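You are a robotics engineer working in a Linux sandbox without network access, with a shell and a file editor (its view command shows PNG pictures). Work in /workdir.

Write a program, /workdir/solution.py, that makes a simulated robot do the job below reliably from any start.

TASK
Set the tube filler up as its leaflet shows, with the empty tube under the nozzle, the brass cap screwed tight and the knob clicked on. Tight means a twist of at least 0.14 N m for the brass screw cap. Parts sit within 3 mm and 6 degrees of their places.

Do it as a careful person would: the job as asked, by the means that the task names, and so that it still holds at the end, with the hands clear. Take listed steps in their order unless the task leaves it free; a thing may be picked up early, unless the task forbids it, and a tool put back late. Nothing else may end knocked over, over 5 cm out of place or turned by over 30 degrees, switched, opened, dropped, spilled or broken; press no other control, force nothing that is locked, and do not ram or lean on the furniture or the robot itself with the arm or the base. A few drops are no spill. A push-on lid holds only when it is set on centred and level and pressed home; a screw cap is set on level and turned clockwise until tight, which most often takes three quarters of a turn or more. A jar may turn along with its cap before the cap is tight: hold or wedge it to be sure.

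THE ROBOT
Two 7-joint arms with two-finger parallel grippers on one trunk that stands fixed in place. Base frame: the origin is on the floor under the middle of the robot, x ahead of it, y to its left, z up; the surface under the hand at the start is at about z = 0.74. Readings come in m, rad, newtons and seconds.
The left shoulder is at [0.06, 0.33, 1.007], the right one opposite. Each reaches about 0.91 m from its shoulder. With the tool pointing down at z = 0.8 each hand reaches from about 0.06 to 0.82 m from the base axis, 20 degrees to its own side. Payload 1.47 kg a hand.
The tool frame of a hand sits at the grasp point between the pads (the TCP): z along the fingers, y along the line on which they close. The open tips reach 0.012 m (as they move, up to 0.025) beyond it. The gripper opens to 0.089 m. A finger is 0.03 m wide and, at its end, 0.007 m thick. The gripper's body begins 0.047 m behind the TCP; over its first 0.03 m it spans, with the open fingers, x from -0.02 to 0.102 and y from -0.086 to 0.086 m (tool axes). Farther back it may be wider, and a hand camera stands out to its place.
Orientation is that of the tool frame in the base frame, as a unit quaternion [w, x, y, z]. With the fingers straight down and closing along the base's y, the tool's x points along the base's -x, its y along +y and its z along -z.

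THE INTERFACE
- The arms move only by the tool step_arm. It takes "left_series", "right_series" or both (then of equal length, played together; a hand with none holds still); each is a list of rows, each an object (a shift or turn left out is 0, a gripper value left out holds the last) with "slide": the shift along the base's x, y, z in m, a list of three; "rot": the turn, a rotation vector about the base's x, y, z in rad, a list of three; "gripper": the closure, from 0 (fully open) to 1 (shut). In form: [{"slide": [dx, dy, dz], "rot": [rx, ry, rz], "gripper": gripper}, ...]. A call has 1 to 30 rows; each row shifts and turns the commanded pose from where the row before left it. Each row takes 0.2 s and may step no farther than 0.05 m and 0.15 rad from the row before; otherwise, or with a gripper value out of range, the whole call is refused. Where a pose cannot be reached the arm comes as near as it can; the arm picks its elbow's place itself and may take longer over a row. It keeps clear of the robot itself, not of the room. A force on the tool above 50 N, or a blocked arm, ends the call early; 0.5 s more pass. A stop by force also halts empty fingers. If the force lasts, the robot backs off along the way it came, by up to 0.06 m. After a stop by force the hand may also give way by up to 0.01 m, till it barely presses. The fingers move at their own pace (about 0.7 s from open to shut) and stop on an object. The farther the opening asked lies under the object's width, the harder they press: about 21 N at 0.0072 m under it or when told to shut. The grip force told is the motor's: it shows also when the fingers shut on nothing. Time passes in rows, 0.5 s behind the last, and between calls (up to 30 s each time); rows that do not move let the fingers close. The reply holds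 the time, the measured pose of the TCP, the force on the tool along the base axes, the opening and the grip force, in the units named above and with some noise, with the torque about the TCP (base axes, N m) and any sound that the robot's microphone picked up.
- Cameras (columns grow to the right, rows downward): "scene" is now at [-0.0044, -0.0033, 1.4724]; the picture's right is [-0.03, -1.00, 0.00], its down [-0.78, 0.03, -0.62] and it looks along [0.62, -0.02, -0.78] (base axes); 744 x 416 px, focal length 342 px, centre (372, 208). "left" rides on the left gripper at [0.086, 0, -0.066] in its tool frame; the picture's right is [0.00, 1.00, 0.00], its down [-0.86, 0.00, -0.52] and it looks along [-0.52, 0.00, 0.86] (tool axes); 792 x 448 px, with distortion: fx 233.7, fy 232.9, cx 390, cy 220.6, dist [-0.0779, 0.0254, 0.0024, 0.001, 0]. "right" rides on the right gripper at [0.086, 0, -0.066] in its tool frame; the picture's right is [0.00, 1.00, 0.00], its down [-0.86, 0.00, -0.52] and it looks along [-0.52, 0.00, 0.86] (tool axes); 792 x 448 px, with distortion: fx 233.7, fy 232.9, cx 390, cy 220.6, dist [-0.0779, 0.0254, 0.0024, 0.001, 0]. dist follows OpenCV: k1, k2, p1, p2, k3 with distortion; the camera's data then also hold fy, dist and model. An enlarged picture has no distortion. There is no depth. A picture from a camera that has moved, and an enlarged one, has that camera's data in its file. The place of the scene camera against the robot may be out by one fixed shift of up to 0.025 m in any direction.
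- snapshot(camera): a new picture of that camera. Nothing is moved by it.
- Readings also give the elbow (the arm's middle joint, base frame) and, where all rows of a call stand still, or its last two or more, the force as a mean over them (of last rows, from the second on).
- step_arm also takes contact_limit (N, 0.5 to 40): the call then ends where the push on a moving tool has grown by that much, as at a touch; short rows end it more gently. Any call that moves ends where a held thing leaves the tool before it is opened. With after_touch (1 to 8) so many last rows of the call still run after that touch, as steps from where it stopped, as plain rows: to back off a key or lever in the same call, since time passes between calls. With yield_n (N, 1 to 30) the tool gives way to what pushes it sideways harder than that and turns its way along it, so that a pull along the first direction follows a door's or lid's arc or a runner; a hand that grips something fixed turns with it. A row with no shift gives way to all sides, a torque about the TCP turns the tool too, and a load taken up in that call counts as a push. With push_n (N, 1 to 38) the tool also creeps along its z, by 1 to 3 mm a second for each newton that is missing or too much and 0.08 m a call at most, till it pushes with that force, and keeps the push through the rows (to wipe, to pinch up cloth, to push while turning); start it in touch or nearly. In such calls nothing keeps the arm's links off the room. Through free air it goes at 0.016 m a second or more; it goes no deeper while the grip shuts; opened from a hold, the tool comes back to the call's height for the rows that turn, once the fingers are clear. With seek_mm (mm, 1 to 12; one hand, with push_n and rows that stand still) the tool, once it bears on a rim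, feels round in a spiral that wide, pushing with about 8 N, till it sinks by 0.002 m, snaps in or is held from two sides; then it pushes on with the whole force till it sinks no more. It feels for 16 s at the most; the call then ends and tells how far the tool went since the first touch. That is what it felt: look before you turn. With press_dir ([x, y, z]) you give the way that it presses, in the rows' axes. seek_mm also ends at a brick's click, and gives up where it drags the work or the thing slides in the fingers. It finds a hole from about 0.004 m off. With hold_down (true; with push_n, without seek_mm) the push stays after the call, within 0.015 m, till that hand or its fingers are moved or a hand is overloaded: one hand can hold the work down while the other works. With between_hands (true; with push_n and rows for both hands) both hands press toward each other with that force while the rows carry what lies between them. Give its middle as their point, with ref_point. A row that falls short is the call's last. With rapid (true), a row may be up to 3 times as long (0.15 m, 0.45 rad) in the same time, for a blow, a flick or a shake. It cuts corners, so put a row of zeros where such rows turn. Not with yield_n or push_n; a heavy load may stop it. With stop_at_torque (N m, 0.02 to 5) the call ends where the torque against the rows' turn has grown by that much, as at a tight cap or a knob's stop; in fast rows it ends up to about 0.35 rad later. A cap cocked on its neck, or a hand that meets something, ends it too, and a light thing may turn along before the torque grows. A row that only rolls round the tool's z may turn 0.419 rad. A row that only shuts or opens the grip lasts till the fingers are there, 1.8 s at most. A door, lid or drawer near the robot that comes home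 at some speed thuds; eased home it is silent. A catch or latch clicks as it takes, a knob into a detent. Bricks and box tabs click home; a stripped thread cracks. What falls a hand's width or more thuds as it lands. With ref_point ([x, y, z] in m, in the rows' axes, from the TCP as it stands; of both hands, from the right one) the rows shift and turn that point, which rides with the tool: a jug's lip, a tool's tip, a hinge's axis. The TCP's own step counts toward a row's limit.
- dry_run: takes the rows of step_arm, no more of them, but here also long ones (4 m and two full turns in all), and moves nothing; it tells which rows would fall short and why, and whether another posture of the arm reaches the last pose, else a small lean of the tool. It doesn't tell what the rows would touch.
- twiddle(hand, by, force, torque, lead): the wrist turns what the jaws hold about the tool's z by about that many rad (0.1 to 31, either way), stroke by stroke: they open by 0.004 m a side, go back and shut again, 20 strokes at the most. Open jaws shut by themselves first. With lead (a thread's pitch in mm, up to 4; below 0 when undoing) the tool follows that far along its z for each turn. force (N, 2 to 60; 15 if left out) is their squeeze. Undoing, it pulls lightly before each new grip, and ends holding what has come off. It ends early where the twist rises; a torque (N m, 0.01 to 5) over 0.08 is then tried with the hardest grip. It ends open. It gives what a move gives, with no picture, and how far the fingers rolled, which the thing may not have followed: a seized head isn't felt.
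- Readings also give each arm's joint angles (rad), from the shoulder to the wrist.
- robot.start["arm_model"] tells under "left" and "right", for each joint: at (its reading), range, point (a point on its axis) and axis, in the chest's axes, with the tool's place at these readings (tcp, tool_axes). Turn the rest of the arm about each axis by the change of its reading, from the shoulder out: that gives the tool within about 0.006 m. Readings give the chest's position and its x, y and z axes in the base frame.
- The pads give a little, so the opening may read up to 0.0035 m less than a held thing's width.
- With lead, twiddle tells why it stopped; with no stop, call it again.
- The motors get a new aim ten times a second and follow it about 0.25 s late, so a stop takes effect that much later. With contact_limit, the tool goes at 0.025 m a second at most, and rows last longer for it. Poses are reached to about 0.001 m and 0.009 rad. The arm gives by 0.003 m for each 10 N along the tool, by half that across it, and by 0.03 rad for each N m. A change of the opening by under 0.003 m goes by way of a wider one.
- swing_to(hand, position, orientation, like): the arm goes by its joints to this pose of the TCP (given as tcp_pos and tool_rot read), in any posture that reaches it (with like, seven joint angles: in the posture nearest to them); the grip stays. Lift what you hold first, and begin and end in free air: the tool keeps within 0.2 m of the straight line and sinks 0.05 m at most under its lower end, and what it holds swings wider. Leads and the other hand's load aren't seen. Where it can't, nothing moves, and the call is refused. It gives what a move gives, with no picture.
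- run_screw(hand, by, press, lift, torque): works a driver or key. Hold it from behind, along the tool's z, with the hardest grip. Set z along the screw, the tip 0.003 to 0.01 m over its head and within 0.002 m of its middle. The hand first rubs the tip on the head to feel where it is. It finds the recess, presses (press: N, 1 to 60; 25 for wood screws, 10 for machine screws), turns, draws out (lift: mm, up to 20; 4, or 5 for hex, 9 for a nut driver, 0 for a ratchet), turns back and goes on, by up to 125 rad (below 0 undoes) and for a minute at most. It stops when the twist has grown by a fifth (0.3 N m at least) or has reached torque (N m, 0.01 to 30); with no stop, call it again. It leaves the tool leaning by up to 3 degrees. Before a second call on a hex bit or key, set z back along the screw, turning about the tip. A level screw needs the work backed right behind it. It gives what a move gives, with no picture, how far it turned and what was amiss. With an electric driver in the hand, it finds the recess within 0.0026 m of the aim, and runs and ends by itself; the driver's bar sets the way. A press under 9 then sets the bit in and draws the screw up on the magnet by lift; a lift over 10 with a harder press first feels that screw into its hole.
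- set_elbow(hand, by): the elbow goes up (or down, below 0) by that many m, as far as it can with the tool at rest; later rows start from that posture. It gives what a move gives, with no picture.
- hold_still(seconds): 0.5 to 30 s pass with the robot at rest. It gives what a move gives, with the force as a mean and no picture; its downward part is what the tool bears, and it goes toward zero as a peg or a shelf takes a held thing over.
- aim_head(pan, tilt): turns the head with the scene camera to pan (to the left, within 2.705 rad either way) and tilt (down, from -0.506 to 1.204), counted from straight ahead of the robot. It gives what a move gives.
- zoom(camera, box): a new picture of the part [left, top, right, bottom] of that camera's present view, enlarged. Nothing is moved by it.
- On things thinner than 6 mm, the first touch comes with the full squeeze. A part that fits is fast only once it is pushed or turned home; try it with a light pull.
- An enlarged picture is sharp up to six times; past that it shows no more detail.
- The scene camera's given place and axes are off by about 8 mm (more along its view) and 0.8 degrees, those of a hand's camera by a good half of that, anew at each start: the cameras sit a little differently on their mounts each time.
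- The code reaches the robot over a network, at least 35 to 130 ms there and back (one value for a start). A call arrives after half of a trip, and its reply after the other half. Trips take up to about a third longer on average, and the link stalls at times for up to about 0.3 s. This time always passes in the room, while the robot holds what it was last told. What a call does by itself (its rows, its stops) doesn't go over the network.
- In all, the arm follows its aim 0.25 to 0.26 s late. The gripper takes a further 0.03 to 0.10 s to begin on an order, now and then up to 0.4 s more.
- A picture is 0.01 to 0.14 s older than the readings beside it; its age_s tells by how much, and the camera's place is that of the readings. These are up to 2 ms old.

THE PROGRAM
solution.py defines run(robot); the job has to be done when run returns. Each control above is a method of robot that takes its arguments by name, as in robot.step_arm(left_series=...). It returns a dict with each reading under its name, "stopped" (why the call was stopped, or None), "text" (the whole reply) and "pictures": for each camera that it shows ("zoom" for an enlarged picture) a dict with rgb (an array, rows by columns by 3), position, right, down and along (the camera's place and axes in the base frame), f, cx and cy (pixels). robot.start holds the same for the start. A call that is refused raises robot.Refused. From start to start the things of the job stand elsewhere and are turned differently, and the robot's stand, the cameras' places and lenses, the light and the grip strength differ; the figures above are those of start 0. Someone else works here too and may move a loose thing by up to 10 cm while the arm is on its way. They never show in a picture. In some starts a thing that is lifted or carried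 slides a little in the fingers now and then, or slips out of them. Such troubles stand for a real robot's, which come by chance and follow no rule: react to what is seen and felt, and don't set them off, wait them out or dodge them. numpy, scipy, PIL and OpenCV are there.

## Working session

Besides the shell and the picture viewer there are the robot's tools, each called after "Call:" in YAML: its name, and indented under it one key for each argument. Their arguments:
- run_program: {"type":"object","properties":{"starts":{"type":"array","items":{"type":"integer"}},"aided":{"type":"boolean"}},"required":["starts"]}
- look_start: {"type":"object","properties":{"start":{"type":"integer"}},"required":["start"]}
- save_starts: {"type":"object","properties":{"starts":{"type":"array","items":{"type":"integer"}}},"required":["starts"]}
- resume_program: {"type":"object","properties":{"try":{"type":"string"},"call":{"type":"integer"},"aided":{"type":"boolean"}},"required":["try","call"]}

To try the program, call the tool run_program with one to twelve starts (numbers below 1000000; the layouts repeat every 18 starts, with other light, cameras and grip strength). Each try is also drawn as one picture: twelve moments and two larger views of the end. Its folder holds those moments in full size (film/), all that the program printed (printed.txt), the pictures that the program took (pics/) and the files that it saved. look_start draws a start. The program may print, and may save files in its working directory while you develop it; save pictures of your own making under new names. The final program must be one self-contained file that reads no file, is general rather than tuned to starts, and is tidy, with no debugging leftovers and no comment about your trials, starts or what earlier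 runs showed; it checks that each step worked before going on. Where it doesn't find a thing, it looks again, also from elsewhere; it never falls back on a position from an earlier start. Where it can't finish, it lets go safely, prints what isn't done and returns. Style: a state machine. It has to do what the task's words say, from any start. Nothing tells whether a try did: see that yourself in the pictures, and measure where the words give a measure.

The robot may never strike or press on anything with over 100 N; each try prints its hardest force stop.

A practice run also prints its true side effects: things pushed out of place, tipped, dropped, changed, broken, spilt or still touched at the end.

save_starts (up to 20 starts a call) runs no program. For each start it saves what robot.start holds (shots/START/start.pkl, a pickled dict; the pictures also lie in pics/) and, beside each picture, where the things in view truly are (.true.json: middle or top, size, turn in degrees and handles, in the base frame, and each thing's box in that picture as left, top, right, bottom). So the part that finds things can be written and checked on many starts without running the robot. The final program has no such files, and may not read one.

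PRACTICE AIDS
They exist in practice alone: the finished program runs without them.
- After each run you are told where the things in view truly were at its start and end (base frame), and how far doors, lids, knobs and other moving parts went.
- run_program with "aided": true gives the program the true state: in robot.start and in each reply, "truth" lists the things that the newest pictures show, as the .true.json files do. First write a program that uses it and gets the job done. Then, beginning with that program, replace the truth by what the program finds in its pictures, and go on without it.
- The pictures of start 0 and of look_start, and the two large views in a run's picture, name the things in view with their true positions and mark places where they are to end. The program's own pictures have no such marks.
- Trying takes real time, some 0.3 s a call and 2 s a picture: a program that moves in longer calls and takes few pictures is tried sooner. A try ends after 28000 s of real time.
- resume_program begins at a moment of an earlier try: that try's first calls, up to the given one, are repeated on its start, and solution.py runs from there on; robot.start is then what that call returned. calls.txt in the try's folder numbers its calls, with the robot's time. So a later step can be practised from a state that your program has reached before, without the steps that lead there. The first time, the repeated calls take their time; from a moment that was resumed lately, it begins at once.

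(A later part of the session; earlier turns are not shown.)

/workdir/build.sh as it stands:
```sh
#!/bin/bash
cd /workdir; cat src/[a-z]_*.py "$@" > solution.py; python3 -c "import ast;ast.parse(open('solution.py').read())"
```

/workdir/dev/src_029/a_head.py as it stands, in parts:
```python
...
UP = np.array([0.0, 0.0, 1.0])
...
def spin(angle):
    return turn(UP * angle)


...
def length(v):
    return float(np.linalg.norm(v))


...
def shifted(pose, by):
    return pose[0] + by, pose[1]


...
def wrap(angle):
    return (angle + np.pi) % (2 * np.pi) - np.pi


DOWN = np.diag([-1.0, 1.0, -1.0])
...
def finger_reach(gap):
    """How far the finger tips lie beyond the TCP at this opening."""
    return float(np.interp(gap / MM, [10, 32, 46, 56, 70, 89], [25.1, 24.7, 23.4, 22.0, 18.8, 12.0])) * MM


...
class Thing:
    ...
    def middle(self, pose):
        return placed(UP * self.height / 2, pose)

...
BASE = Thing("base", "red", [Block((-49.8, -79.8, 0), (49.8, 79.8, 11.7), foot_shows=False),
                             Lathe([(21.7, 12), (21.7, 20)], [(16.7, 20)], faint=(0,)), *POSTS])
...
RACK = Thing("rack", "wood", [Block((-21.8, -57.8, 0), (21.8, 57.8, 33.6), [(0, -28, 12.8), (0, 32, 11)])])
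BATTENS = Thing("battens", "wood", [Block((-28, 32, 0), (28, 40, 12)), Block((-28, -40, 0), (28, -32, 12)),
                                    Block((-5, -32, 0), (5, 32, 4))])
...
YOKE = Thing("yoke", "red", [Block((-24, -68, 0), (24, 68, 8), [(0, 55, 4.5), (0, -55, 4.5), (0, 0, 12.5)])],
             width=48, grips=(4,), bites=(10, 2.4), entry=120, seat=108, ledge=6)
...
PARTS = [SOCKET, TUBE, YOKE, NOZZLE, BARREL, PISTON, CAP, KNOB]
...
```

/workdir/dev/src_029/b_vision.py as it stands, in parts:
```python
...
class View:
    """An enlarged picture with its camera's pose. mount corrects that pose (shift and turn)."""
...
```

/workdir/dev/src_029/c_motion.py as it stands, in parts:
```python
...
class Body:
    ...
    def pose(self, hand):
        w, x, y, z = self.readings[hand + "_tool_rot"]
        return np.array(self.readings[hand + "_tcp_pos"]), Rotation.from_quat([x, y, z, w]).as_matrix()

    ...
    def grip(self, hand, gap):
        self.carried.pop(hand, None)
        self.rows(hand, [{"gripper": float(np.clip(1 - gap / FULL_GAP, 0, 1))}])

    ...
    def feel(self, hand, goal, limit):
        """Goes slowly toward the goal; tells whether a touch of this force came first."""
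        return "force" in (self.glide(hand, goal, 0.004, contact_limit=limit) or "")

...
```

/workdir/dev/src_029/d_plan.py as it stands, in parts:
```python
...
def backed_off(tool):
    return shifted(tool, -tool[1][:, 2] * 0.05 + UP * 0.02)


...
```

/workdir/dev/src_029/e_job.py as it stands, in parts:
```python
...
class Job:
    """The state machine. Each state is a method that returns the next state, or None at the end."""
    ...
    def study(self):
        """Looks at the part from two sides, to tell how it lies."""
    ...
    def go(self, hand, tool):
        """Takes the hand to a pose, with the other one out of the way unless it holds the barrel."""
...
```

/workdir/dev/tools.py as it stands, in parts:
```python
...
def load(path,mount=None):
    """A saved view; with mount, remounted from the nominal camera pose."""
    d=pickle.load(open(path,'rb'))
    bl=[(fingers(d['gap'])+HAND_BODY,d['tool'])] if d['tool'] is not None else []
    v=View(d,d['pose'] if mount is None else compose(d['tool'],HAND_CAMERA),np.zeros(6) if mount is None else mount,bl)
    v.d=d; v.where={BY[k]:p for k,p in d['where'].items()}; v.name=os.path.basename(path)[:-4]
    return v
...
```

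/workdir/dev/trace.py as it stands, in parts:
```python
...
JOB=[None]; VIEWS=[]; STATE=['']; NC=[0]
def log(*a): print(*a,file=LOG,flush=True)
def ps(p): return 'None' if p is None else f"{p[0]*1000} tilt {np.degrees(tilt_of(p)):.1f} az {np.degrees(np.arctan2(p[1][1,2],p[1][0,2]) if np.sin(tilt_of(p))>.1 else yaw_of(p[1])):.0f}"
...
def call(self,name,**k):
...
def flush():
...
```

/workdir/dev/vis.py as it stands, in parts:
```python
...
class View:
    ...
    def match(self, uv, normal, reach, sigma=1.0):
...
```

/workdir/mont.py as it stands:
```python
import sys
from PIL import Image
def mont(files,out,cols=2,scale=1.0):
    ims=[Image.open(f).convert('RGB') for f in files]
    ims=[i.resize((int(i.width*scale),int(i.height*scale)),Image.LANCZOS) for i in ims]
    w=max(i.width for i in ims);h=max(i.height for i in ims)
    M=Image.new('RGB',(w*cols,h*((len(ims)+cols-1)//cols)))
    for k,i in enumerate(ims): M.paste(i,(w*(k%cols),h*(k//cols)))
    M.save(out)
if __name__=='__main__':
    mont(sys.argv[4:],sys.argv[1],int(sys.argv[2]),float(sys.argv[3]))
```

```bash
cd /workdir; grep -v '^      #' runs/030_start61/log.txt | cut -c1-200 | sed -n 120,330p | grep -v 'matches v... \[\]' | grep -v '^== \(choose\|survey\|recover\)' | head -110; grep -n -A8 '== take tube socket #100' runs/030_start61/log.txt | cut -c1-260
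```

```text
   matches v064 [('[ 200.94 -192.86  756.  ] tilt 90.0 az 8', 0.78), ('[ 242.74 -187.17  756.  ] tilt 90.0 az -172', 0.71), ('[ 227.12 -195.42  782.  ] tilt 180.0 az 180', 0.39)]
== study tube socket #402 t=1203.7 cpu=497
   recognise ['v065', 'v066'] [0.65, 0.71] [ 242.1  -187.29  756.  ] tilt 90.0 az -173 believed [ 200.94 -192.86  756.  ] tilt 90.0 az 8
== plan_grasp tube socket #409 t=1216.6 cpu=498
== take tube socket #409 t=1216.6 cpu=522
   reached tube socket right kind ('right', np.float64(-1.72), np.float64(0.029), np.float64(0.006), 0, 0) lean 0.30 yaw -3.05 merit 15.7 [ 241.99 -187.49  755.82] tilt 90.0 az -173 0.79 held [28.67  
== carry tube socket #419 t=1259.7 cpu=522
== put_aside tube socket #419 t=1259.7 cpu=522
   sight v068 0.76 held [28.37  0.11 14.29] slid [-0.06  0.1  -0.09] pose [334.68 193.87 786.02] tilt 90.3 az -135 stack [0. 0. 0.]
== study tube socket #426 t=1272.3 cpu=523
   recognise ['v069', 'v070'] [0.67, 0.92] [334.89 192.92 756.  ] tilt 90.0 az -135 believed [332.81 194.87 756.06] tilt 89.9 az -135
== plan_grasp tube socket #439 t=1300.8 cpu=523
== take tube socket #439 t=1300.8 cpu=526
   reached tube socket left kind ('left', np.float64(1.02), np.float64(0.029), np.float64(0.006), 0, 0) lean 0.55 yaw 0.78 merit 10.3 [335.23 192.82 755.83] tilt 90.0 az -135 0.69 held [-24.72   0.   
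== carry tube socket #451 t=1326.4 cpu=526
   sight v072 0.14 held [-25.34  -0.22  34.03] slid [0. 0. 0.] pose [534.52  -0.12 775.33] tilt 0.3 az -0 stack [-0.41 -0.03  0.  ]
== insert tube socket #456 t=1336.2 cpu=528
   sight v073 0.13 held [-25.34  -0.22  34.03] slid [0. 0. 0.] pose [533.28  -0.21 747.52] tilt 0.2 az -0 stack [-0.38  0.31  0.  ]
   lower False height -6.5 [-0.31 -0.36]
   sight v074 0.14 held [-25.34  -0.22  34.03] slid [0. 0. 0.] pose [533.51  -0.05 747.39] tilt 0.1 az -0 stack [0.26 0.1  0.  ]
   lower False height -6.6 [-0.08 -0.2 ]
   sight v075 0.11 held [-25.34  -0.22  34.03] slid [-0.  0.  0.] pose [535.28  -0.34 747.32] tilt 0.3 az -0 stack [-0.35 -0.02  0.  ]
   lower False height -6.7 [ 0.09 -0.49]
   sight v076 0.12 held [-25.34  -0.22  34.03] slid [0. 0. 0.] pose [535.68   1.74 747.52] tilt 0.2 az -1 stack [-0.32  0.2   0.  ]
   lower False height -6.5 [1.29 0.2 ]
   sight v077 0.19 held [-25.34  -0.22  34.03] slid [0. 0. 0.] pose [532.22   1.07 747.63] tilt 0.2 az -0 stack [-0.29  0.28  0.  ]
   lower False height -6.4 [-0.58 -0.47]
   sight v078 0.15 held [-25.34  -0.22  34.03] slid [-0.  0.  0.] pose [532.21  -0.14 747.49] tilt 0.1 az -0 stack [-0.12  0.38 -0.  ]
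   lower False height -6.5 [ 0.22 -0.3 ]
   sight v079 0.14 held [-25.34  -0.22  34.03] slid [-0.  0.  0.] pose [533.42  -0.5  747.53] tilt 0.3 az -1 stack [ 0.02  0.67 -0.  ]
   lower False height -6.5 [0.62 0.74]
   sight v080 0.12 held [-25.34  -0.22  34.03] slid [-0.  0.  0.] pose [534.88  -1.53 747.36] tilt 0.3 az -0 stack [-0.11  0.71 -0.  ]
   lower False height -6.6 [ 0.49 -0.3 ]
   sight v081 0.11 held [-25.34  -0.22  34.03] slid [-0.  0.  0.] pose [534.51  -1.83 773.89] tilt 0.1 az -0 stack [-0.17 -0.04 -0.  ]
   sight v082 0.13 held [-25.34  -0.22  34.03] slid [0. 0. 0.] pose [534.21  -0.64 747.69] tilt 0.1 az -0 stack [-0.4   0.07  0.  ]
   lower False height -6.3 [ 0.38 -0.78]
   sight v083 0.07 held [-25.34  -0.22  34.03] slid [0. 0. 0.] pose [535.42   7.23 743.33] tilt 0.2 az -0 stack [-0.48  0.39  0.  ]
   lower False height -10.7 [1.58 7.09]
   sight v084 0.03 held [-25.34  -0.22  34.03] slid [0. 0. 0.] pose [537.99   0.83 747.6 ] tilt 0.5 az -0 stack [-0.5   0.04  0.  ]
   lower False height -6.4 [1.16 0.69]
   sight v085 0.03 held [-25.34  -0.22  34.03] slid [0. 0. 0.] pose [535.42   2.96 747.53] tilt 0.2 az -0 stack [-0.4   0.01  0.  ]
   lower False height -6.5 [0.08 0.22]
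   sight v086 0.06 held [-25.34  -0.22  34.03] slid [0. 0. 0.] pose [531.73   3.89 747.68] tilt 0.5 az -1 stack [-0.13  0.75 -0.  ]
   lower False height -6.3 [-0.61  1.14]
   sight v087 0.11 held [-25.34  -0.22  34.03] slid [0. 0. 0.] pose [531.68   0.82 747.56] tilt 0.3 az -1 stack [-0.21  0.16  0.  ]
   lower False height -6.4 [0.85 0.68]
   sight v088 0.04 held [-25.34  -0.22  34.03] slid [0. 0. 0.] pose [533.12  -2.74 747.53] tilt 0.2 az -0 stack [-0.17  0.16  0.  ]
   lower False height -6.5 [ 0.78 -0.28]
   sight v089 0.02 held [-25.34  -0.22  34.03] slid [0. 0. 0.] pose [536.12  -3.49 747.63] tilt 0.2 az -0 stack [ 0.05  0.77 -0.  ]
   lower False height -6.4 [ 0.78 -1.03]
   sight v090 0.05 held [-25.34  -0.22  34.03] slid [0. 0. 0.] pose [534.83  -2.5  775.48] tilt 0.5 az -1 stack [-0.32  0.25  0.  ]
!! TROUBLE the tube socket does not go into its place
== put_aside tube socket #526 t=1473.0 cpu=559
   sight v091 0.06 held [-25.34  -0.22  34.03] slid [-0. -0.  0.] pose [498.54 359.64 769.68] tilt 0.4 az 120 stack [0. 0. 0.]
== study tube socket #534 t=1494.6 cpu=562
   recognise ['v092', 'v093'] [0.52, 0.65] [474.51 403.07 756.  ] tilt 90.0 az -61 believed [499.54 360.24 729.9 ] tilt 0.1 az 119
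== plan_grasp tube socket #544 t=1518.2 cpu=577
== take tube socket #544 t=1518.2 cpu=580
   reached tube socket left kind ('left', np.float64(1.02), np.float64(0.029), np.float64(0.006), 0, 0) lean 0.55 yaw 2.09 merit 8.2 [474.5  403.47 755.89] tilt 90.0 az -60 0.47 held [-24.72   0.    3
== carry tube socket #555 t=1557.9 cpu=580
   sight v095 0.69 held [-7.67  0.08 52.64] slid [17.02 -0.   19.17] pose [558.53   6.22 781.1 ] tilt 36.3 az -165 stack [-0.17  0.32  0.  ]
   sight v096 0.63 held [-7.57  0.08 52.73] slid [17.13 -0.01 19.27] pose [533.87   0.72 776.2 ] tilt 0.7 az -0 stack [ 0.16 -0.43 -0.  ]
== insert tube socket #566 t=1577.2 cpu=583
   lower True height 0.5 [0.09 0.29]
== release tube socket #568 t=1581.1 cpu=583
   placed v097 True 0.68 [ 0.12 -0.17 -0.08] tilt 0.1
== accept tube socket #572 t=1585.5 cpu=584
== examine empty tube #577 t=1596.2 cpu=584
   confirm v099 0.59 [488.59 201.8  744.  ] tilt 0.0 az -1 believed [493.33 202.04 744.  ] tilt 0.0 az -1
== take empty tube #582 t=1606.8 cpu=585
   reached empty tube left kind () lean 0.00 yaw -2.09 merit 15.0 [488.42 201.33 743.35] tilt 0.0 az -1 0.62 held [ 0.    0.   73.92]
   DROP empty tube [489.67 201.92 782.75] tilt 0.0 az -1 0
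== look_for empty tube #598 t=1637.8 cpu=585
   changes []
   matches v102 [('[493.33 202.04 744.  ] tilt 0.0 az -1', 0.41), ('[549.39 230.66 770.  ] tilt 90.0 az -136', 0.36), ('[502.46 182.37 762.  ] tilt 90.0 az 44', 0.29)]
== study empty tube #599 t=1637.8 cpu=590
   recognise ['v103', 'v104'] [0.74, 0.57] [489.4  201.26 744.  ] tilt 0.0 az 0 believed [493.33 202.04 744.  ] tilt 0.0 az -1
== plan_grasp empty tube #609 t=1666.5 cpu=602
== take empty tube #609 t=1666.5 cpu=603
   reached empty tube left kind ('left', np.float64(0.0), np.float64(0.062), np.float64(0.013000000000000001), 0, 0) lean 0.00 yaw -2.09 merit 26.7 [488.67 200.42 742.9 ] tilt 0.0 az 0 0.7 held [ 0.  
== carry empty tube #620 t=1699.8 cpu=603
   sight v106 0.58 held [-1.18  0.07 74.29] slid [-0.98  0.01 -0.  ] pose [532.31  -0.01 812.62] tilt 0.5 az -15 stack [0.18 0.03 0.  ]
== insert empty tube #625 t=1705.5 cpu=604
   lower True height -3.0 [-0.67 -0.3 ]
== release empty tube #629 t=1713.6 cpu=604
   placed v107 True 0.51 [0.27 0.52 0.53] tilt 0.3
== accept empty tube #633 t=1718.0 cpu=604
== examine yoke #636 t=1725.9 cpu=604
   confirm v109 0.81 [583.79 177.88 752.  ] tilt 0.0 az -180 believed [586.46 176.15 752.  ] tilt 0.0 az 179
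== take yoke #641 t=1735.8 cpu=604
   reached yoke left kind () lean 0.00 yaw 1.58 merit 14.7 [583.91 178.49 751.81] tilt 0.0 az -180 0.84 held [ 0.    0.   17.12]
   DROP yoke [543.67  23.16 902.37] tilt 0.4 az 180 10
   locate v111 {'nozzle': None}
== look_for yoke #653 t=1760.8 cpu=605
   changes [array([631.,  30.,   0.]), array([541., 153.,   0.])]
   matches v112 [('[639.54  39.3  740.  ] tilt 0.0 az 158', 0.4)]
== study yoke #654 t=1760.8 cpu=607
   recognise ['v113', 'v114'] [0.73, 0.87] [626.04  37.15 764.28] tilt 45.9 az 149 believed [639.54  39.3  740.  ] tilt 0.0 az 158
== plan_grasp yoke #665 t=1786.9 cpu=632
== make_room yoke #665 t=1786.9 cpu=633
   push ('left', array([587.35,  60.82, 780.02]), array([630.85,  34.2 , 780.02]), array([ 25.59, -15.66,   0.  ]), array([ 0.,  0., -1.]), np.float64(-1.3))
== push_free yoke #665 t=1786.9 cpu=648
== study yoke #675 t=1844.5 cpu=648
   recognise ['v115', 'v116'] [0.84, 0.7] [643.86  24.78 752.87] tilt 33.4 az 150 believed [650.94  21.91 764.28] tilt 45.9 az 149
== plan_grasp yoke #687 t=1870.1 cpu=669
== make_room yoke #687 t=1870.1 cpu=670
   push ('left', array([610.37,  48.1 , 769.36]), array([638.2 ,  32.3 , 769.36]), array([17.39, -9.87,  0.  ]), array([-0.07, -0.13, -0.99]), np.float64(1.6))
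   locate v117 {'nozzle': None}
== examine brass screw cap #692 t=1910.7 cpu=682
   confirm v118 0.81 [621.59 -91.64 740.  ] tilt 0.0 az 0 believed [615.63 -90.72 740.  ] tilt 0.0 az 0
99:== take tube socket #100 t=255.3 cpu=154
100-      #101 286.6 step_arm l n1  [ 280.1  520.  1020. ] F [0.3, 0.2, 0.2] gap 0.0503 0.1 q [-0.   2.5 -0.   1.3 -2.2] 
101-      #102 288.7 step_arm r n8  [ 647.1  -44.5 1017.5] F [-0.5, 0.7, -0.1] gap 0.0888 0.1 q [ 1.2  1.2 -0.8  1.4 -1.5] 
102-      #103 294.9 step_arm r n28  [ 279.3 -519.2 1021.3] F [0.6, -0.2, -0.4] gap 0.0888 0.2 q [ 2.4  2.4 -0.7  1.7 -1.5] 
103-      #104 298.9 swing_to r n0  [ 280.  -519.6 1019.4] F [-0.6, -0.1, -0.5] gap 0.0888 0.0 q [-0.   2.5 -0.   1.3 -2.3] 
104-      #105 306.2 step_arm l n30  [ 683.4   47.1 1042.3] F [0.0, 0.9, -0.7] gap 0.0503 0.0 q [ 0.5  1.1 -0.4  1.3  1.7] 
105-      #106 307.6 step_arm l n4  [ 671.   -43.1 1019.5] F [-0.4, -0.6, 0.2] gap 0.0503 0.1 q [ 0.5  0.9 -0.5  1.3  2.1] 
106-      #107 310.5 step_arm l n8  [671.4 -44.1 842. ] F [-0.4, 0.9, -0.1] gap 0.0503 0.1 q [ 0.4  1.3 -0.5  0.9  2.2] 
107-      #108 313.6 step_arm l n13 {'contact_limit': 4} [679.4 -44.  802.1] F [-0.3, -0.2, -0.2] gap 0.0503 0.0 q [ 0.4  1.2 -0.6  0.8  2.2] 
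```

```bash
cd /workdir; ls runs/030_start61/*.jpg | sed -n '18,23p'; python3 mont.py /tmp/m.png 2 0.8 runs/030_start61/v017*.jpg runs/030_start61/v018*.jpg runs/030_start61/v019*.jpg runs/030_start61/v040*.jpg
```

```text
runs/030_start61/v017_look_for_socket.jpg
runs/030_start61/v018_study_socket.jpg
runs/030_start61/v019_study_socket.jpg
runs/030_start61/v020_survey_socket.jpg
runs/030_start61/v021_study_socket.jpg
runs/030_start61/v022_study_socket.jpg
```

View /tmp/m.png

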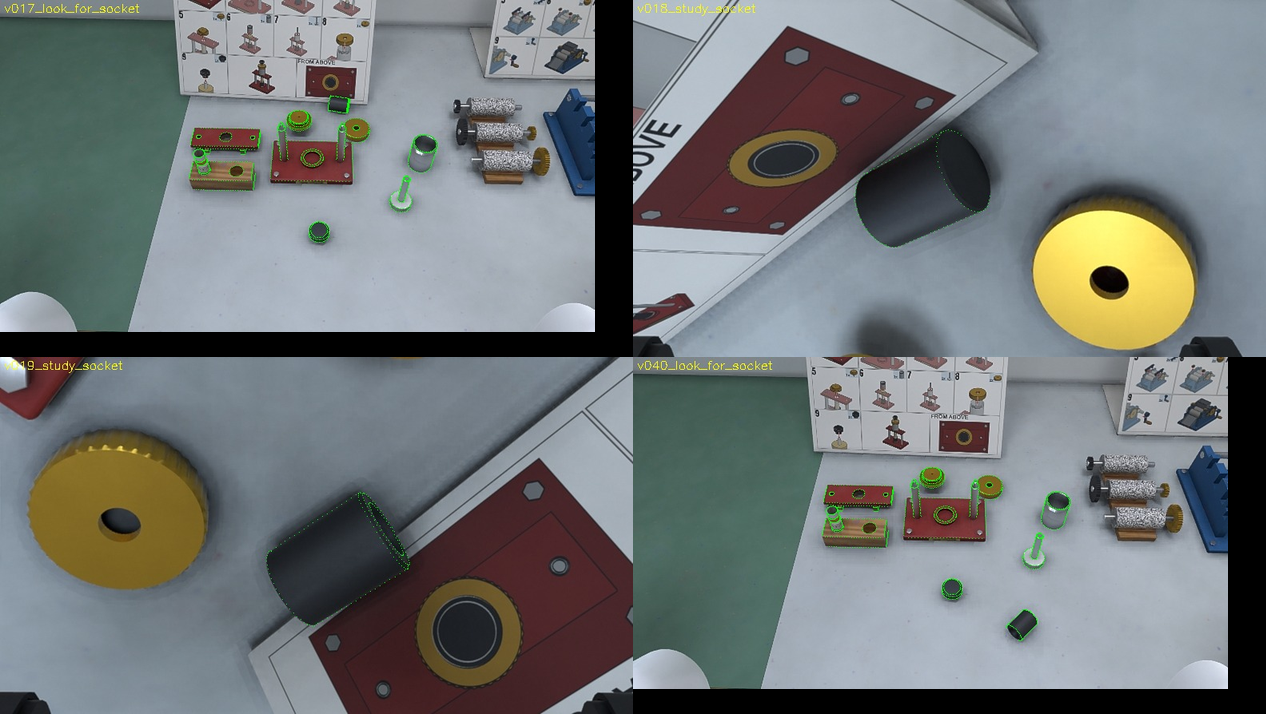

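```bash
cd /workdir; grep -v '^      #' runs/030_start57/log.txt | cut -c1-230 | grep -n 'DROP\|push\|recognise\|TROUBLE\|== put_aside\|== take' | sed -n 1,50p; ls runs/030_start57/*.jpg | sed -n '24,34p';  python3 mont.py /tmp/m.png 2 0.8 runs/030_start57/v025*.jpg runs/030_start57/v026*.jpg runs/030_start59/v037*.jpg runs/030_start59/v038*.jpg runs/030_start59/v070*.jpg runs/030_start59/v071*.jpg
```

```text
11:== take tube socket #45 t=116.0 cpu=36
13:   DROP tube socket [583.85 100.31 803.17] tilt 0.0 az -60 17
21:   recognise ['v013', 'v014'] [0.82, 0.59] [553.63  87.64 769.57] tilt 90.0 az -138 believed [524.45  59.18 767.7 ] tilt 90.0 az 43
23:== take tube socket #69 t=165.6 cpu=52
36:== take empty tube #109 t=261.4 cpu=55
38:   DROP empty tube [553.38 265.38 822.88] tilt 36.5 az -78
46:   recognise ['v023', 'v024'] [0.62, 0.56] [593.35 261.28 750.  ] tilt 90.0 az -113 believed [591.47 158.45 761.7 ] tilt 90.0 az 18
48:   recognise ['v025', 'v026'] [0.6, 0.7] [592.51 260.77 750.  ] tilt 90.0 az -112 believed [593.35 261.28 750.  ] tilt 90.0 az -113
51:   push ('left', array([584.99, 284.44, 770.1 ]), array([580.79, 274.27, 770.1 ]), array([-1.91, -4.62,  0.  ]), array([ 0.,  0., -1.]), np.float64(-9.9))
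58:   recognise ['v030', 'v031'] [0.9, 0.7] [528.64 205.88 742.14] tilt 27.2 az -88 believed [526.49 188.45 740.  ] tilt 0.0 az 0
60:== take brass nozzle #170 t=437.7 cpu=191
62:== put_aside brass nozzle #182 t=488.8 cpu=191
63:!! TROUBLE the brass nozzle slipped out of the left hand
68:   recognise ['v034', 'v035'] [0.57, 0.65] [592.55 260.7  750.  ] tilt 90.0 az -112 believed [592.51 260.77 750.  ] tilt 90.0 az -112
71:   push ('left', array([585.02, 284.37, 770.1 ]), array([580.81, 274.2 , 770.1 ]), array([-1.91, -4.62,  0.  ]), array([ 0.,  0., -1.]), np.float64(-10.0))
72:== push_free empty tube #201 t=527.1 cpu=223
74:   recognise ['v036', 'v037'] [0.58, 0.61] [592.52 260.87 750.  ] tilt 90.0 az -112 believed [591.38 257.88 750.  ] tilt 90.0 az -112
77:   push ('left', array([584.99, 284.54, 770.1 ]), array([580.79, 274.37, 770.1 ]), array([-1.91, -4.62,  0.  ]), array([ 0.,  0., -1.]), np.float64(-21.9))
78:== push_free empty tube #221 t=594.2 cpu=264
80:   recognise ['v038', 'v039'] [0.57, 0.62] [592.46 260.83 750.  ] tilt 90.0 az -112 believed [591.15 257.57 750.  ] tilt 90.0 az -112
83:   push ('left', array([601.19, 184.73, 780.1 ]), array([583.5 , 207.71, 780.1 ]), array([-3.05,  3.96,  0.  ]), array([ 0.,  0., -1.]), np.float64(-22.6))
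84:== push_free empty tube #240 t=660.0 cpu=306
86:   recognise ['v040', 'v041'] [0.41, 0.6] [593.74 261.59 750.  ] tilt 90.0 az -113 believed [590.91 262.85 750.  ] tilt 90.0 az -112
89:   push ('left', array([579.97, 281.99, 779.82]), array([585.15, 268.99, 779.82]), array([ 1.85, -4.64,  0.  ]), array([-0.14, -0.06, -0.99]), np.float64(-27.9))
90:== push_free empty tube #259 t=726.3 cpu=398
92:   recognise ['v042', 'v043'] [0.59, 0.67] [597.06 260.2  750.  ] tilt 90.0 az -114 believed [595.17 258.   750.  ] tilt 90.0 az -113
95:   push ('left', array([580.14, 279.52, 770.1 ]), array([584.03, 269.23, 770.1 ]), array([ 1.77, -4.68,  0.  ]), array([ 0.,  0., -1.]), np.float64(-32.4))
96:== push_free empty tube #279 t=802.3 cpu=445
98:   recognise ['v044', 'v045'] [0.56, 0.66] [603.35 255.35 750.  ] tilt 90.0 az -120 believed [598.56 256.22 750.  ] tilt 90.0 az -114
101:   push ('left', array([599.91, 185.74, 780.1 ]), array([580.14, 205.56, 780.1 ]), array([-7.06,  7.08,  0.  ]), array([ 0.,  0., -1.]), np.float64(-38.1))
106:== take yoke #310 t=921.9 cpu=476
108:== put_aside yoke #319 t=935.8 cpu=477
112:   recognise ['v050', 'v051'] [0.56, 0.67] [603.18 255.42 750.  ] tilt 90.0 az -120 believed [603.35 255.35 750.  ] tilt 90.0 az -120
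115:   push ('left', array([610.12, 191.95, 780.1 ]), array([577.24, 200.62, 780.1 ]), array([-9.67,  2.55,  0.  ]), array([ 0.,  0., -1.]), np.float64(-28.6))
116:== push_free empty tube #336 t=968.2 cpu=508
118:   recognise ['v052', 'v053'] [0.61, 0.56] [598.08 257.03 750.  ] tilt 90.0 az -120 believed [596.27 257.24 750.  ] tilt 90.0 az -120
121:   push ('right', array([526.23, 186.72, 774.82]), array([544.57, 191.71, 774.82]), array([9.65, 2.62, 0.  ]), array([ 0.14,  0.04, -0.99]), np.float64(-24.9))
122:== push_free empty tube #357 t=1037.2 cpu=544
124:   recognise ['v054', 'v055'] [0.6, 0.71] [600.42 260.45 750.  ] tilt 90.0 az -112 believed [605.87 259.15 750.  ] tilt 90.0 az -120
127:   push ('left', array([607.2, 182. , 780.1]), array([591.02, 202.35, 780.1 ]), array([-3.11,  3.91,  0.  ]), array([ 0.,  0., -1.]), np.float64(-35.1))
128:== push_free empty tube #384 t=1133.5 cpu=578
130:   recognise ['v056', 'v057'] [0.6, 0.64] [594.65 263.84 750.  ] tilt 90.0 az -111 believed [598.12 263.33 750.  ] tilt 90.0 az -112
133:   push ('left', array([586.71, 287.38, 770.1 ]), array([582.69, 277.14, 770.1 ]), array([-1.83, -4.65,  0.  ]), array([ 0.,  0., -1.]), np.float64(-31.8))
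134:== push_free empty tube #405 t=1203.4 cpu=615
136:   recognise ['v058', 'v059'] [0.58, 0.61] [594.64 263.91 750.  ] tilt 90.0 az -111 believed [593.25 260.28 750.  ] tilt 90.0 az -111
139:   push ('left', array([586.7 , 287.45, 770.1 ]), array([582.68, 277.21, 770.1 ]), array([-1.83, -4.65,  0.  ]), array([ 0.,  0., -1.]), np.float64(-43.8))
140:== push_free empty tube #424 t=1269.8 cpu=659
142:   recognise ['v060', 'v061'] [0.55, 0.63] [594.74 263.68 750.  ] tilt 90.0 az -112 believed [593.17 260.19 750.  ] tilt 90.0 az -111
145:   push ('left', array([604.45, 187.69, 780.1 ]), array([586.46, 210.44, 780.1 ]), array([-3.1 ,  3.92,  0.  ]), array([ 0.,  0., -1.]), np.float64(-46.2))
146:== push_free empty tube #444 t=1337.0 cpu=699
runs/030_start57/v023_study_tube.jpg
runs/030_start57/v024_study_tube.jpg
runs/030_start57/v025_study_tube.jpg
runs/030_start57/v026_study_tube.jpg
runs/030_start57/v027_survey_nozzle.jpg
runs/030_start57/v028_examine_nozzle.jpg
runs/030_start57/v029_examine_nozzle.jpg
runs/030_start57/v030_study_nozzle.jpg
runs/030_start57/v031_study_nozzle.jpg
runs/030_start57/v032_take_nozzle.jpg
runs/030_start57/v033_survey_tube.jpg
```

View /tmp/m.png

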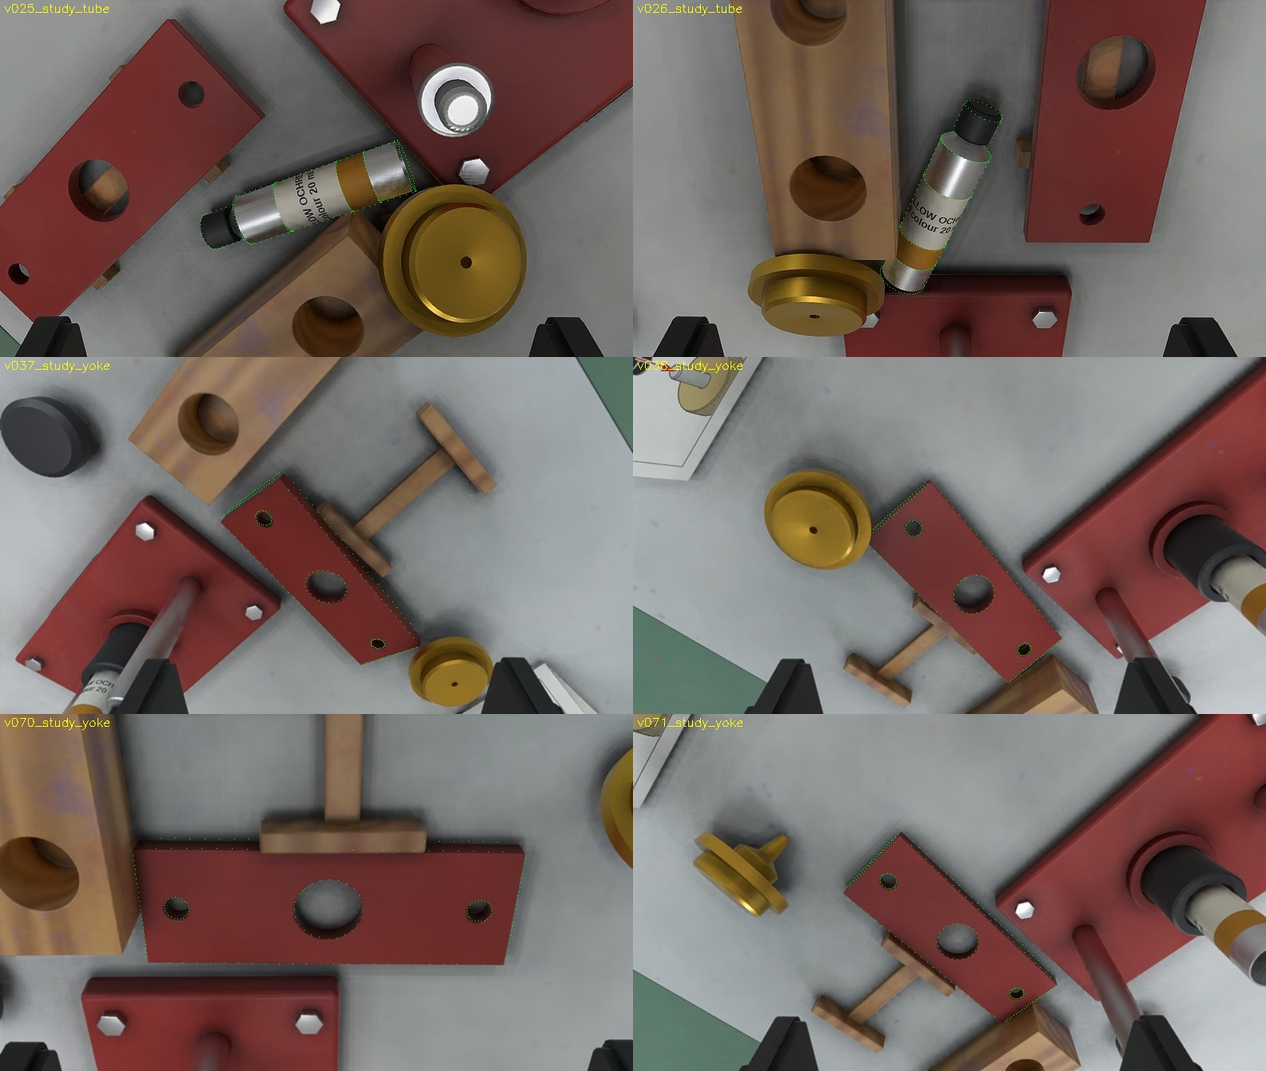

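```bash
cd /workdir; cat > /tmp/pushstats.py <<'E'
import glob,re
for f in sorted(glob.glob('runs/0[12]*/log.txt')+glob.glob('runs/03*/log.txt')):
    L=[l for l in open(f) if l.startswith('==')]
    ep=None
    for l in L:
        m=re.match(r'== (\w+) (.*) #(\d+)',l); s,p,n=m.groups()
        if s=='make_room' and ep is None: ep=[p,n,0,0]
        if ep and s=='push_free': ep[2]+=1
        if ep and s=='make_room': ep[3]+=1
        if ep and s in('carry',) and p==ep[0]: print(f.split('/')[1],ep,'OK'); ep=None
    if ep: print(f.split('/')[1],ep,'FAIL')
E
python3 /tmp/pushstats.py; grep '^== ' runs/030_start59/log.txt | tail -12; grep '^== make_room' runs/030_start57/log.txt | head -4; grep '^== make_room' runs/030_start59/log.txt | head -20|tr '\n' ' '; grep -m3 'weight\|mean force' runs/029_start47/log.txt | cut -c1-200
```

```text
024_start28 ['empty tube', '16', 1, 2] OK
025_start32 ['empty tube', '142', 0, 1] OK
025_start34 ['tube socket', '72', 0, 1] OK
025_start34 ['empty tube', '198', 6, 7] FAIL
026_start35 ['empty tube', '277', 0, 2] FAIL
026_start38 ['empty tube', '184', 0, 1] OK
026_start38 ['yoke', '315', 1, 1] OK
026_start39 ['yoke', '222', 1, 1] OK
027_start41 ['empty tube', '149', 1, 1] OK
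027_start41 ['palm knob', '629', 1, 1] OK
027_start42 ['yoke', '184', 2, 3] OK
027_start42 ['piston', '445', 2, 2] OK
029_start51 ['yoke', '153', 5, 6] OK
030_start57 ['empty tube', '148', 13, 16] FAIL
030_start59 ['yoke', '213', 14, 15] FAIL
030_start60 ['tube socket', '68', 0, 5] FAIL
030_start61 ['yoke', '665', 3, 4] FAIL
030_start62 ['yoke', '213', 0, 1] OK
== plan_grasp yoke #477 t=1506.6 cpu=1062
== make_room yoke #477 t=1506.6 cpu=1062
== push_free yoke #477 t=1506.6 cpu=1117
== study yoke #486 t=1558.6 cpu=1117
== plan_grasp yoke #494 t=1574.4 cpu=1118
== make_room yoke #494 t=1574.4 cpu=1118
== push_free yoke #494 t=1574.4 cpu=1163
== study yoke #505 t=1630.4 cpu=1163
== plan_grasp yoke #515 t=1648.5 cpu=1164
== make_room yoke #515 t=1648.5 cpu=1164
== push_free yoke #515 t=1648.5 cpu=1209
== give_up yoke #529 t=1718.8 cpu=1209
== make_room empty tube #148 t=351.3 cpu=101
== make_room empty tube #201 t=527.1 cpu=211
== make_room empty tube #221 t=594.2 cpu=241
== make_room empty tube #240 t=660.0 cpu=282
== make_room yoke #213 t=537.4 cpu=125 == make_room yoke #244 t=643.5 cpu=303 == make_room yoke #265 t=718.7 cpu=445 == make_room yoke #284 t=785.9 cpu=563 == make_room yoke #307 t=871.8 cpu=642 == make_room yoke #328 t=950.2 cpu=724 == make_room yoke #349 t=1027.8 cpu=757 == make_room yoke #374 t=1122.4 cpu=785 == make_room yoke #393 t=1195.5 cpu=847 == make_room yoke #413 t=1267.2 cpu=903 == make_room yoke #430 t=1332.8 cpu=955 == make_room yoke #448 t=1402.8 cpu=1018 == make_room yoke #477 t=1506.6 cpu=1062 == make_room yoke #494 t=1574.4 cpu=1118 == make_room yoke #515 t=1648.5 cpu=1164 
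```

```bash
cd /workdir; cat > dev/e11.py <<'E'

def restore(robot):
    import pickle,glob
    n=int(open('/workdir/dev/resume.txt').read().split()[0]); f=open('/workdir/dev/resume.txt').read().split()[1]
    st0=pickle.load(open(f'/workdir/shots/{n%18}/start.pkl','rb')); st=pickle.load(open(f,'rb')); BY={t.name:t for t in [BASE,RACK,BATTENS,*PARTS]}
    class R:
        start=dict(st0,**{k:v for k,v in robot.start.items() if k!='pictures'}); Refused=robot.Refused
        def __getattr__(s,n): return getattr(robot,n)
    j=Job(R()); JOB[0]=j; j.room.where={BY[k]:p for k,p in st['where'].items()}; j.room.clutter=st['clutter'].astype(float); j.body.mounts=st['mounts']; j.calibrated=st['cal']
    j.fitted=[BY[k] for k in st['fitted']]; j.upset={BY[k] for k in st['upset']}; j.part=BY.get(st['part']); j.bench_box=st['box']; j.earlier_places={BY[k]:p for k,p in st['first'].items()}; j.cap_tight=st['tight']
    j.body.call('hold_still',seconds=.5); j.body.lenses['scene']=j.body.call('snapshot',camera='scene')['pictures']['scene']
    fs=sorted(glob.glob(f.rsplit('/',1)[0]+'/v*.pkl')); call=int(f.rsplit('/',1)[1][6:10])
    ds=[(a,pickle.load(open(a,'rb'))) for a,b in zip(fs,fs[1:]) if 'survey' in a and 'examine' in b]; d=[d for a,d in ds if d['call']<=call][-1]; j.earlier_view=j.last_view=View(d,d['pose'],np.zeros(6))
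    return j
def drag(j,hand,point,yaw,gap,shift,force):
    b=j.body; R=spin(yaw)@DOWN
    tool=(point+UP*finger_reach(gap),R)
    b.grip(hand,gap); j.go(hand,backed_off(tool)); b.feel(hand,shifted(tool,UP*.012),3)
    print('touch',b.feel(hand,shifted(tool,-UP*.012),3),(b.pose(hand)[0]-tool[0])*1000)
    n=int(length(shift)/.004)
    r=b.call('step_arm',**{hand+'_series':[{}]*4+[{'slide':(shift/n).tolist()}]*n},push_n=force,press_dir=[0,0,-1])
    print(r['stopped'],r[hand+'_ft_force'],(b.pose(hand)[0]-tool[0])*1000)
    b.feel(hand,backed_off(b.pose(hand)),8)
    before=j.room.where[j.part]; j.room.where[j.part]=shifted(before,shift/2); j.study()
    print('asked',shift*1000,'moved',(j.part.middle(j.room.where[j.part])-j.part.middle(before))*1000,ps(before),ps(j.room.where[j.part]))
def run(robot):
    j=restore(robot); p=j.room.where[j.part]; part=j.part
    if part is YOKE:
        ax=p[1][:,1]*np.sign(p[1][0,1])
        drag(j,'left',part.middle(p)+ax*.035+UP*.004,1.57,0,ax*.03,6)
        p=j.room.where[j.part]
        drag(j,'left',part.middle(p)+ax*.035+UP*.004,1.57,0,ax*.03,14)
    else:
        ax=p[1][:,2]; yaw=wrap(np.arctan2(ax[1],ax[0])+np.pi)
        drag(j,'left',part.middle(p)+UP*.009,yaw,0.008,-ax*.02,4)
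        p=j.room.where[j.part]; ax=p[1][:,2]; yaw=wrap(np.arctan2(ax[1],ax[0])+np.pi)
        drag(j,'left',part.middle(p)+UP*.009,yaw,0.008,np.array([0,.03,0]),4)
    flush()
E
echo "59 /workdir/runs/030_start59/state_0515_make_room.pkl" > dev/resume.txt; ls runs/030_start59/state_0515*; ls runs/030_start59/state_0265*; grep -v '^      #' runs/030_start59/log.txt | grep 'recognise\|push (' | cut -c1-200 | sed -n 2,14p;  ./build.sh dev/trace.py dev/e11.py
```

```text
runs/030_start59/state_0515_make_room.pkl
runs/030_start59/state_0515_plan_grasp.pkl
runs/030_start59/state_0515_push_free.pkl
runs/030_start59/state_0265_make_room.pkl
runs/030_start59/state_0265_plan_grasp.pkl
runs/030_start59/state_0265_push_free.pkl
   recognise ['v023', 'v024'] [0.69, 0.64] [477.47  24.76 763.64] tilt 90.0 az 7 believed [477.57  24.54 761.7 ] tilt 90.0 az 8
   recognise ['v027', 'v028'] [0.64, 0.66] [617.21 359.28 750.  ] tilt 90.0 az 134 believed [619.85 362.48 749.06] tilt 89.9 az 135
   recognise ['v037', 'v038'] [0.84, 0.82] [592.06 113.21 746.54] tilt 15.8 az -99 believed [596.29 113.71 740.  ] tilt 0.0 az 84
   push ('left', array([661.01,  59.27, 769.61]), array([635.59,  78.71, 769.61]), array([-15.89,  12.15,   0.  ]), array([ 0.,  0., -1.]), np.float64(-1.8))
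   recognise ['v043', 'v044'] [0.88, 0.82] [592.36 113.02 746.41] tilt 16.1 az -97 believed [592.06 113.21 746.54] tilt 15.8 az -99
   push ('left', array([643.51,  45.19, 769.76]), array([611.21,  87.21, 769.76]), array([-12.19,  15.86,   0.  ]), array([ 0.,  0., -1.]), np.float64(-1.8))
   recognise ['v045', 'v046'] [0.85, 0.85] [587.5  126.6  748.42] tilt 20.5 az -87 believed [581.07 127.71 746.41] tilt 16.1 az -97
   push ('left', array([663.18, 173.68, 770.07]), array([647.18, 163.43, 770.07]), array([-8.42, -5.4 ,  0.  ]), array([ 0.,  0., -1.]), np.float64(-1.7))
   recognise ['v047', 'v048'] [0.87, 0.84] [587.91 124.94 747.55] tilt 19.2 az -89 believed [579.86 121.71 748.42] tilt 20.5 az -87
   push ('left', array([671.71, 123.59, 769.47]), array([655.71, 123.59, 769.47]), array([-10.,   0.,   0.]), array([ 0.15, -0.  , -0.99]), np.float64(-6.4))
   recognise ['v050', 'v051'] [0.88, 0.8] [587.92 125.01 747.65] tilt 19.1 az -88 believed [587.91 124.94 747.55] tilt 19.2 az -89
   push ('left', array([549.65, 186.72, 779.78]), array([573.03, 148.27, 779.78]), array([  7.79, -12.82,   0.  ]), array([ 0.,  0., -1.]), np.float64(-6.9))
   recognise ['v052', 'v053'] [0.88, 0.79] [589.45 111.97 740.  ] tilt 0.0 az 91 believed [595.01 113.35 747.65] tilt 19.1 az -88
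```

```bash
cd /workdir; echo "59 /workdir/runs/030_start59/state_0349_make_room.pkl" > dev/resume.txt
```

```text
(no output)
```

Call:
resume_program:
  try: "030_start59"
  call: 349

```text
start 59: the program ran to its end; ended at 1122 s after 41 calls; force stops 0; side effects: none; picture: runs/031_start59/film.png
truly, at the start (base frame, m): tube socket middle [0.441, -0.054, 0.761], turned 140.0 degrees; empty paint tube middle [0.489, 0.202, 0.785], turned -90.0 degrees; yoke middle [0.584, 0.178, 0.756], turned -90.0 degrees; brass nozzle middle [0.686, 0.13, 0.76], turned 64.0 degrees; steel barrel middle [0.653, -0.114, 0.771], turned 170.0 degrees; piston middle [0.368, -0.12, 0.781], turned 91.0 degrees; brass screw cap middle [0.533, -0.178, 0.747], turned 64.0 degrees; palm knob middle [0.436, 0.077, 0.752], turned -81.0 degrees; brass-gear roll middle [0.527, -0.38, 0.774], turned -90.0 degrees; two-gear roll middle [0.599, -0.375, 0.774], turned -90.0 degrees; black-gear roll middle [0.671, -0.372, 0.774], turned -90.0 degrees
truly, at the end (base frame, m): tube socket middle [0.534, 0.0, 0.775], turned -149.0 degrees; empty paint tube middle [0.534, 0.0, 0.8], turned -117.0 degrees; yoke middle [0.648, 0.113, 0.744], turned 1.0 degrees; brass nozzle middle [0.708, 0.153, 0.756], turned 139.0 degrees; steel barrel middle [0.653, -0.114, 0.771], turned 170.0 degrees; piston middle [0.368, -0.12, 0.781], turned 91.0 degrees; brass screw cap middle [0.533, -0.178, 0.747], turned 64.0 degrees; palm knob middle [0.436, 0.077, 0.752], turned -81.0 degrees; leaflet middle [0.85, -0.036, 0.873], turned -88.0 degrees; brass-gear roll middle [0.527, -0.38, 0.774], turned -90.0 degrees; two-gear roll middle [0.599, -0.375, 0.774], turned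 -90.0 degrees; bearing comb middle [0.549, -0.74, 0.759], turned -90.0 degrees
touch True [-0.96 -0.49 -0.8 ]
None [-3.6, -1.7, 6.9] [29.24 -0.59 -1.  ]
asked [30.    0.46 -0.  ] moved [28.29 -0.29  0.  ] [589.06 113.45 740.  ] tilt 0.0 az 91 [617.35 113.16 740.  ] tilt 0.0 az 91
touch True [ 0.05  0.5  -0.8 ]
None [-1.9, -0.5, 13.6] [31.65 -0.8  -1.  ]
asked [30.    0.46 -0.  ] moved [30.34 -0.51  0.  ] [617.35 113.16 740.  ] tilt 0.0 az 91 [647.7  112.66 740.  ] tilt 0.0 az 91
```

```bash
cd /workdir; ls runs/030_start57/state_0201*; echo "57 /workdir/runs/030_start57/state_0201_make_room.pkl" > dev/resume.txt; tail -5 solution.py | cut -c1-150
```

```text
runs/030_start57/state_0201_make_room.pkl
runs/030_start57/state_0201_plan_grasp.pkl
runs/030_start57/state_0201_push_free.pkl
        ax=p[1][:,2]; yaw=wrap(np.arctan2(ax[1],ax[0])+np.pi)
        drag(j,'left',part.middle(p)+UP*.009,yaw,0.008,-ax*.02,4)
        p=j.room.where[j.part]; ax=p[1][:,2]; yaw=wrap(np.arctan2(ax[1],ax[0])+np.pi)
        drag(j,'left',part.middle(p)+UP*.009,yaw,0.008,np.array([0,.03,0]),4)
    flush()
```

Call:
resume_program:
  try: "030_start57"
  call: 201

```text
start 57: the program ran to its end; ended at 630 s after 36 calls; force stops 0; side effects: none; picture: runs/032_start57/film.png
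truly, at the start (base frame, m): tube socket middle [0.566, 0.389, 0.761], turned -135.0 degrees; empty paint tube middle [0.539, 0.302, 0.785], turned -90.0 degrees; yoke middle [0.634, 0.278, 0.756], turned -90.0 degrees; brass nozzle middle [0.529, 0.196, 0.76], turned 23.0 degrees; steel barrel middle [0.687, -0.115, 0.771], turned 162.0 degrees; piston middle [0.718, 0.047, 0.781], turned -114.0 degrees; brass screw cap middle [0.406, 0.157, 0.747], turned -130.0 degrees; palm knob middle [0.567, -0.038, 0.752], turned -14.0 degrees; brass-gear roll middle [0.577, -0.28, 0.774], turned -90.0 degrees; two-gear roll middle [0.649, -0.275, 0.774], turned -90.0 degrees; black-gear roll middle [0.721, -0.272, 0.774], turned -90.0 degrees
truly, at the end (base frame, m): tube socket middle [0.584, 0.1, 0.775], turned -44.0 degrees; empty paint tube middle [0.577, 0.224, 0.75], turned 158.0 degrees; yoke middle [0.634, 0.278, 0.756], turned -90.0 degrees; brass nozzle middle [0.454, -0.091, 0.76], turned -57.0 degrees; steel barrel middle [0.687, -0.115, 0.771], turned 162.0 degrees; piston middle [0.718, 0.047, 0.781], turned -114.0 degrees; brass screw cap middle [0.406, 0.157, 0.747], turned -130.0 degrees; palm knob middle [0.567, -0.038, 0.752], turned -14.0 degrees; leaflet middle [0.87, 0.068, 0.873], turned -90.0 degrees; bearing comb middle [0.599, -0.64, 0.759], turned -90.0 degrees
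touch True [0.51 0.29 7.  ]
None [0.1, 0.2, -0.3] [ 7.81 18.99  2.1 ]
asked [ 7.64 18.48 -0.  ] moved [-0.35  0.13  0.  ] [592.55 260.7  750.  ] tilt 90.0 az -112 [592.01 260.9  750.  ] tilt 90.0 az -112
touch True [ 0.46 -0.53  7.  ]
None [0.3, -1.3, 3.8] [ 0.16 29.37  6.9 ]
asked [ 0. 30.  0.] moved [0.09 0.21 0.  ] [592.01 260.9  750.  ] tilt 90.0 az -112 [592.22 261.06 750.  ] tilt 90.0 az -112
```

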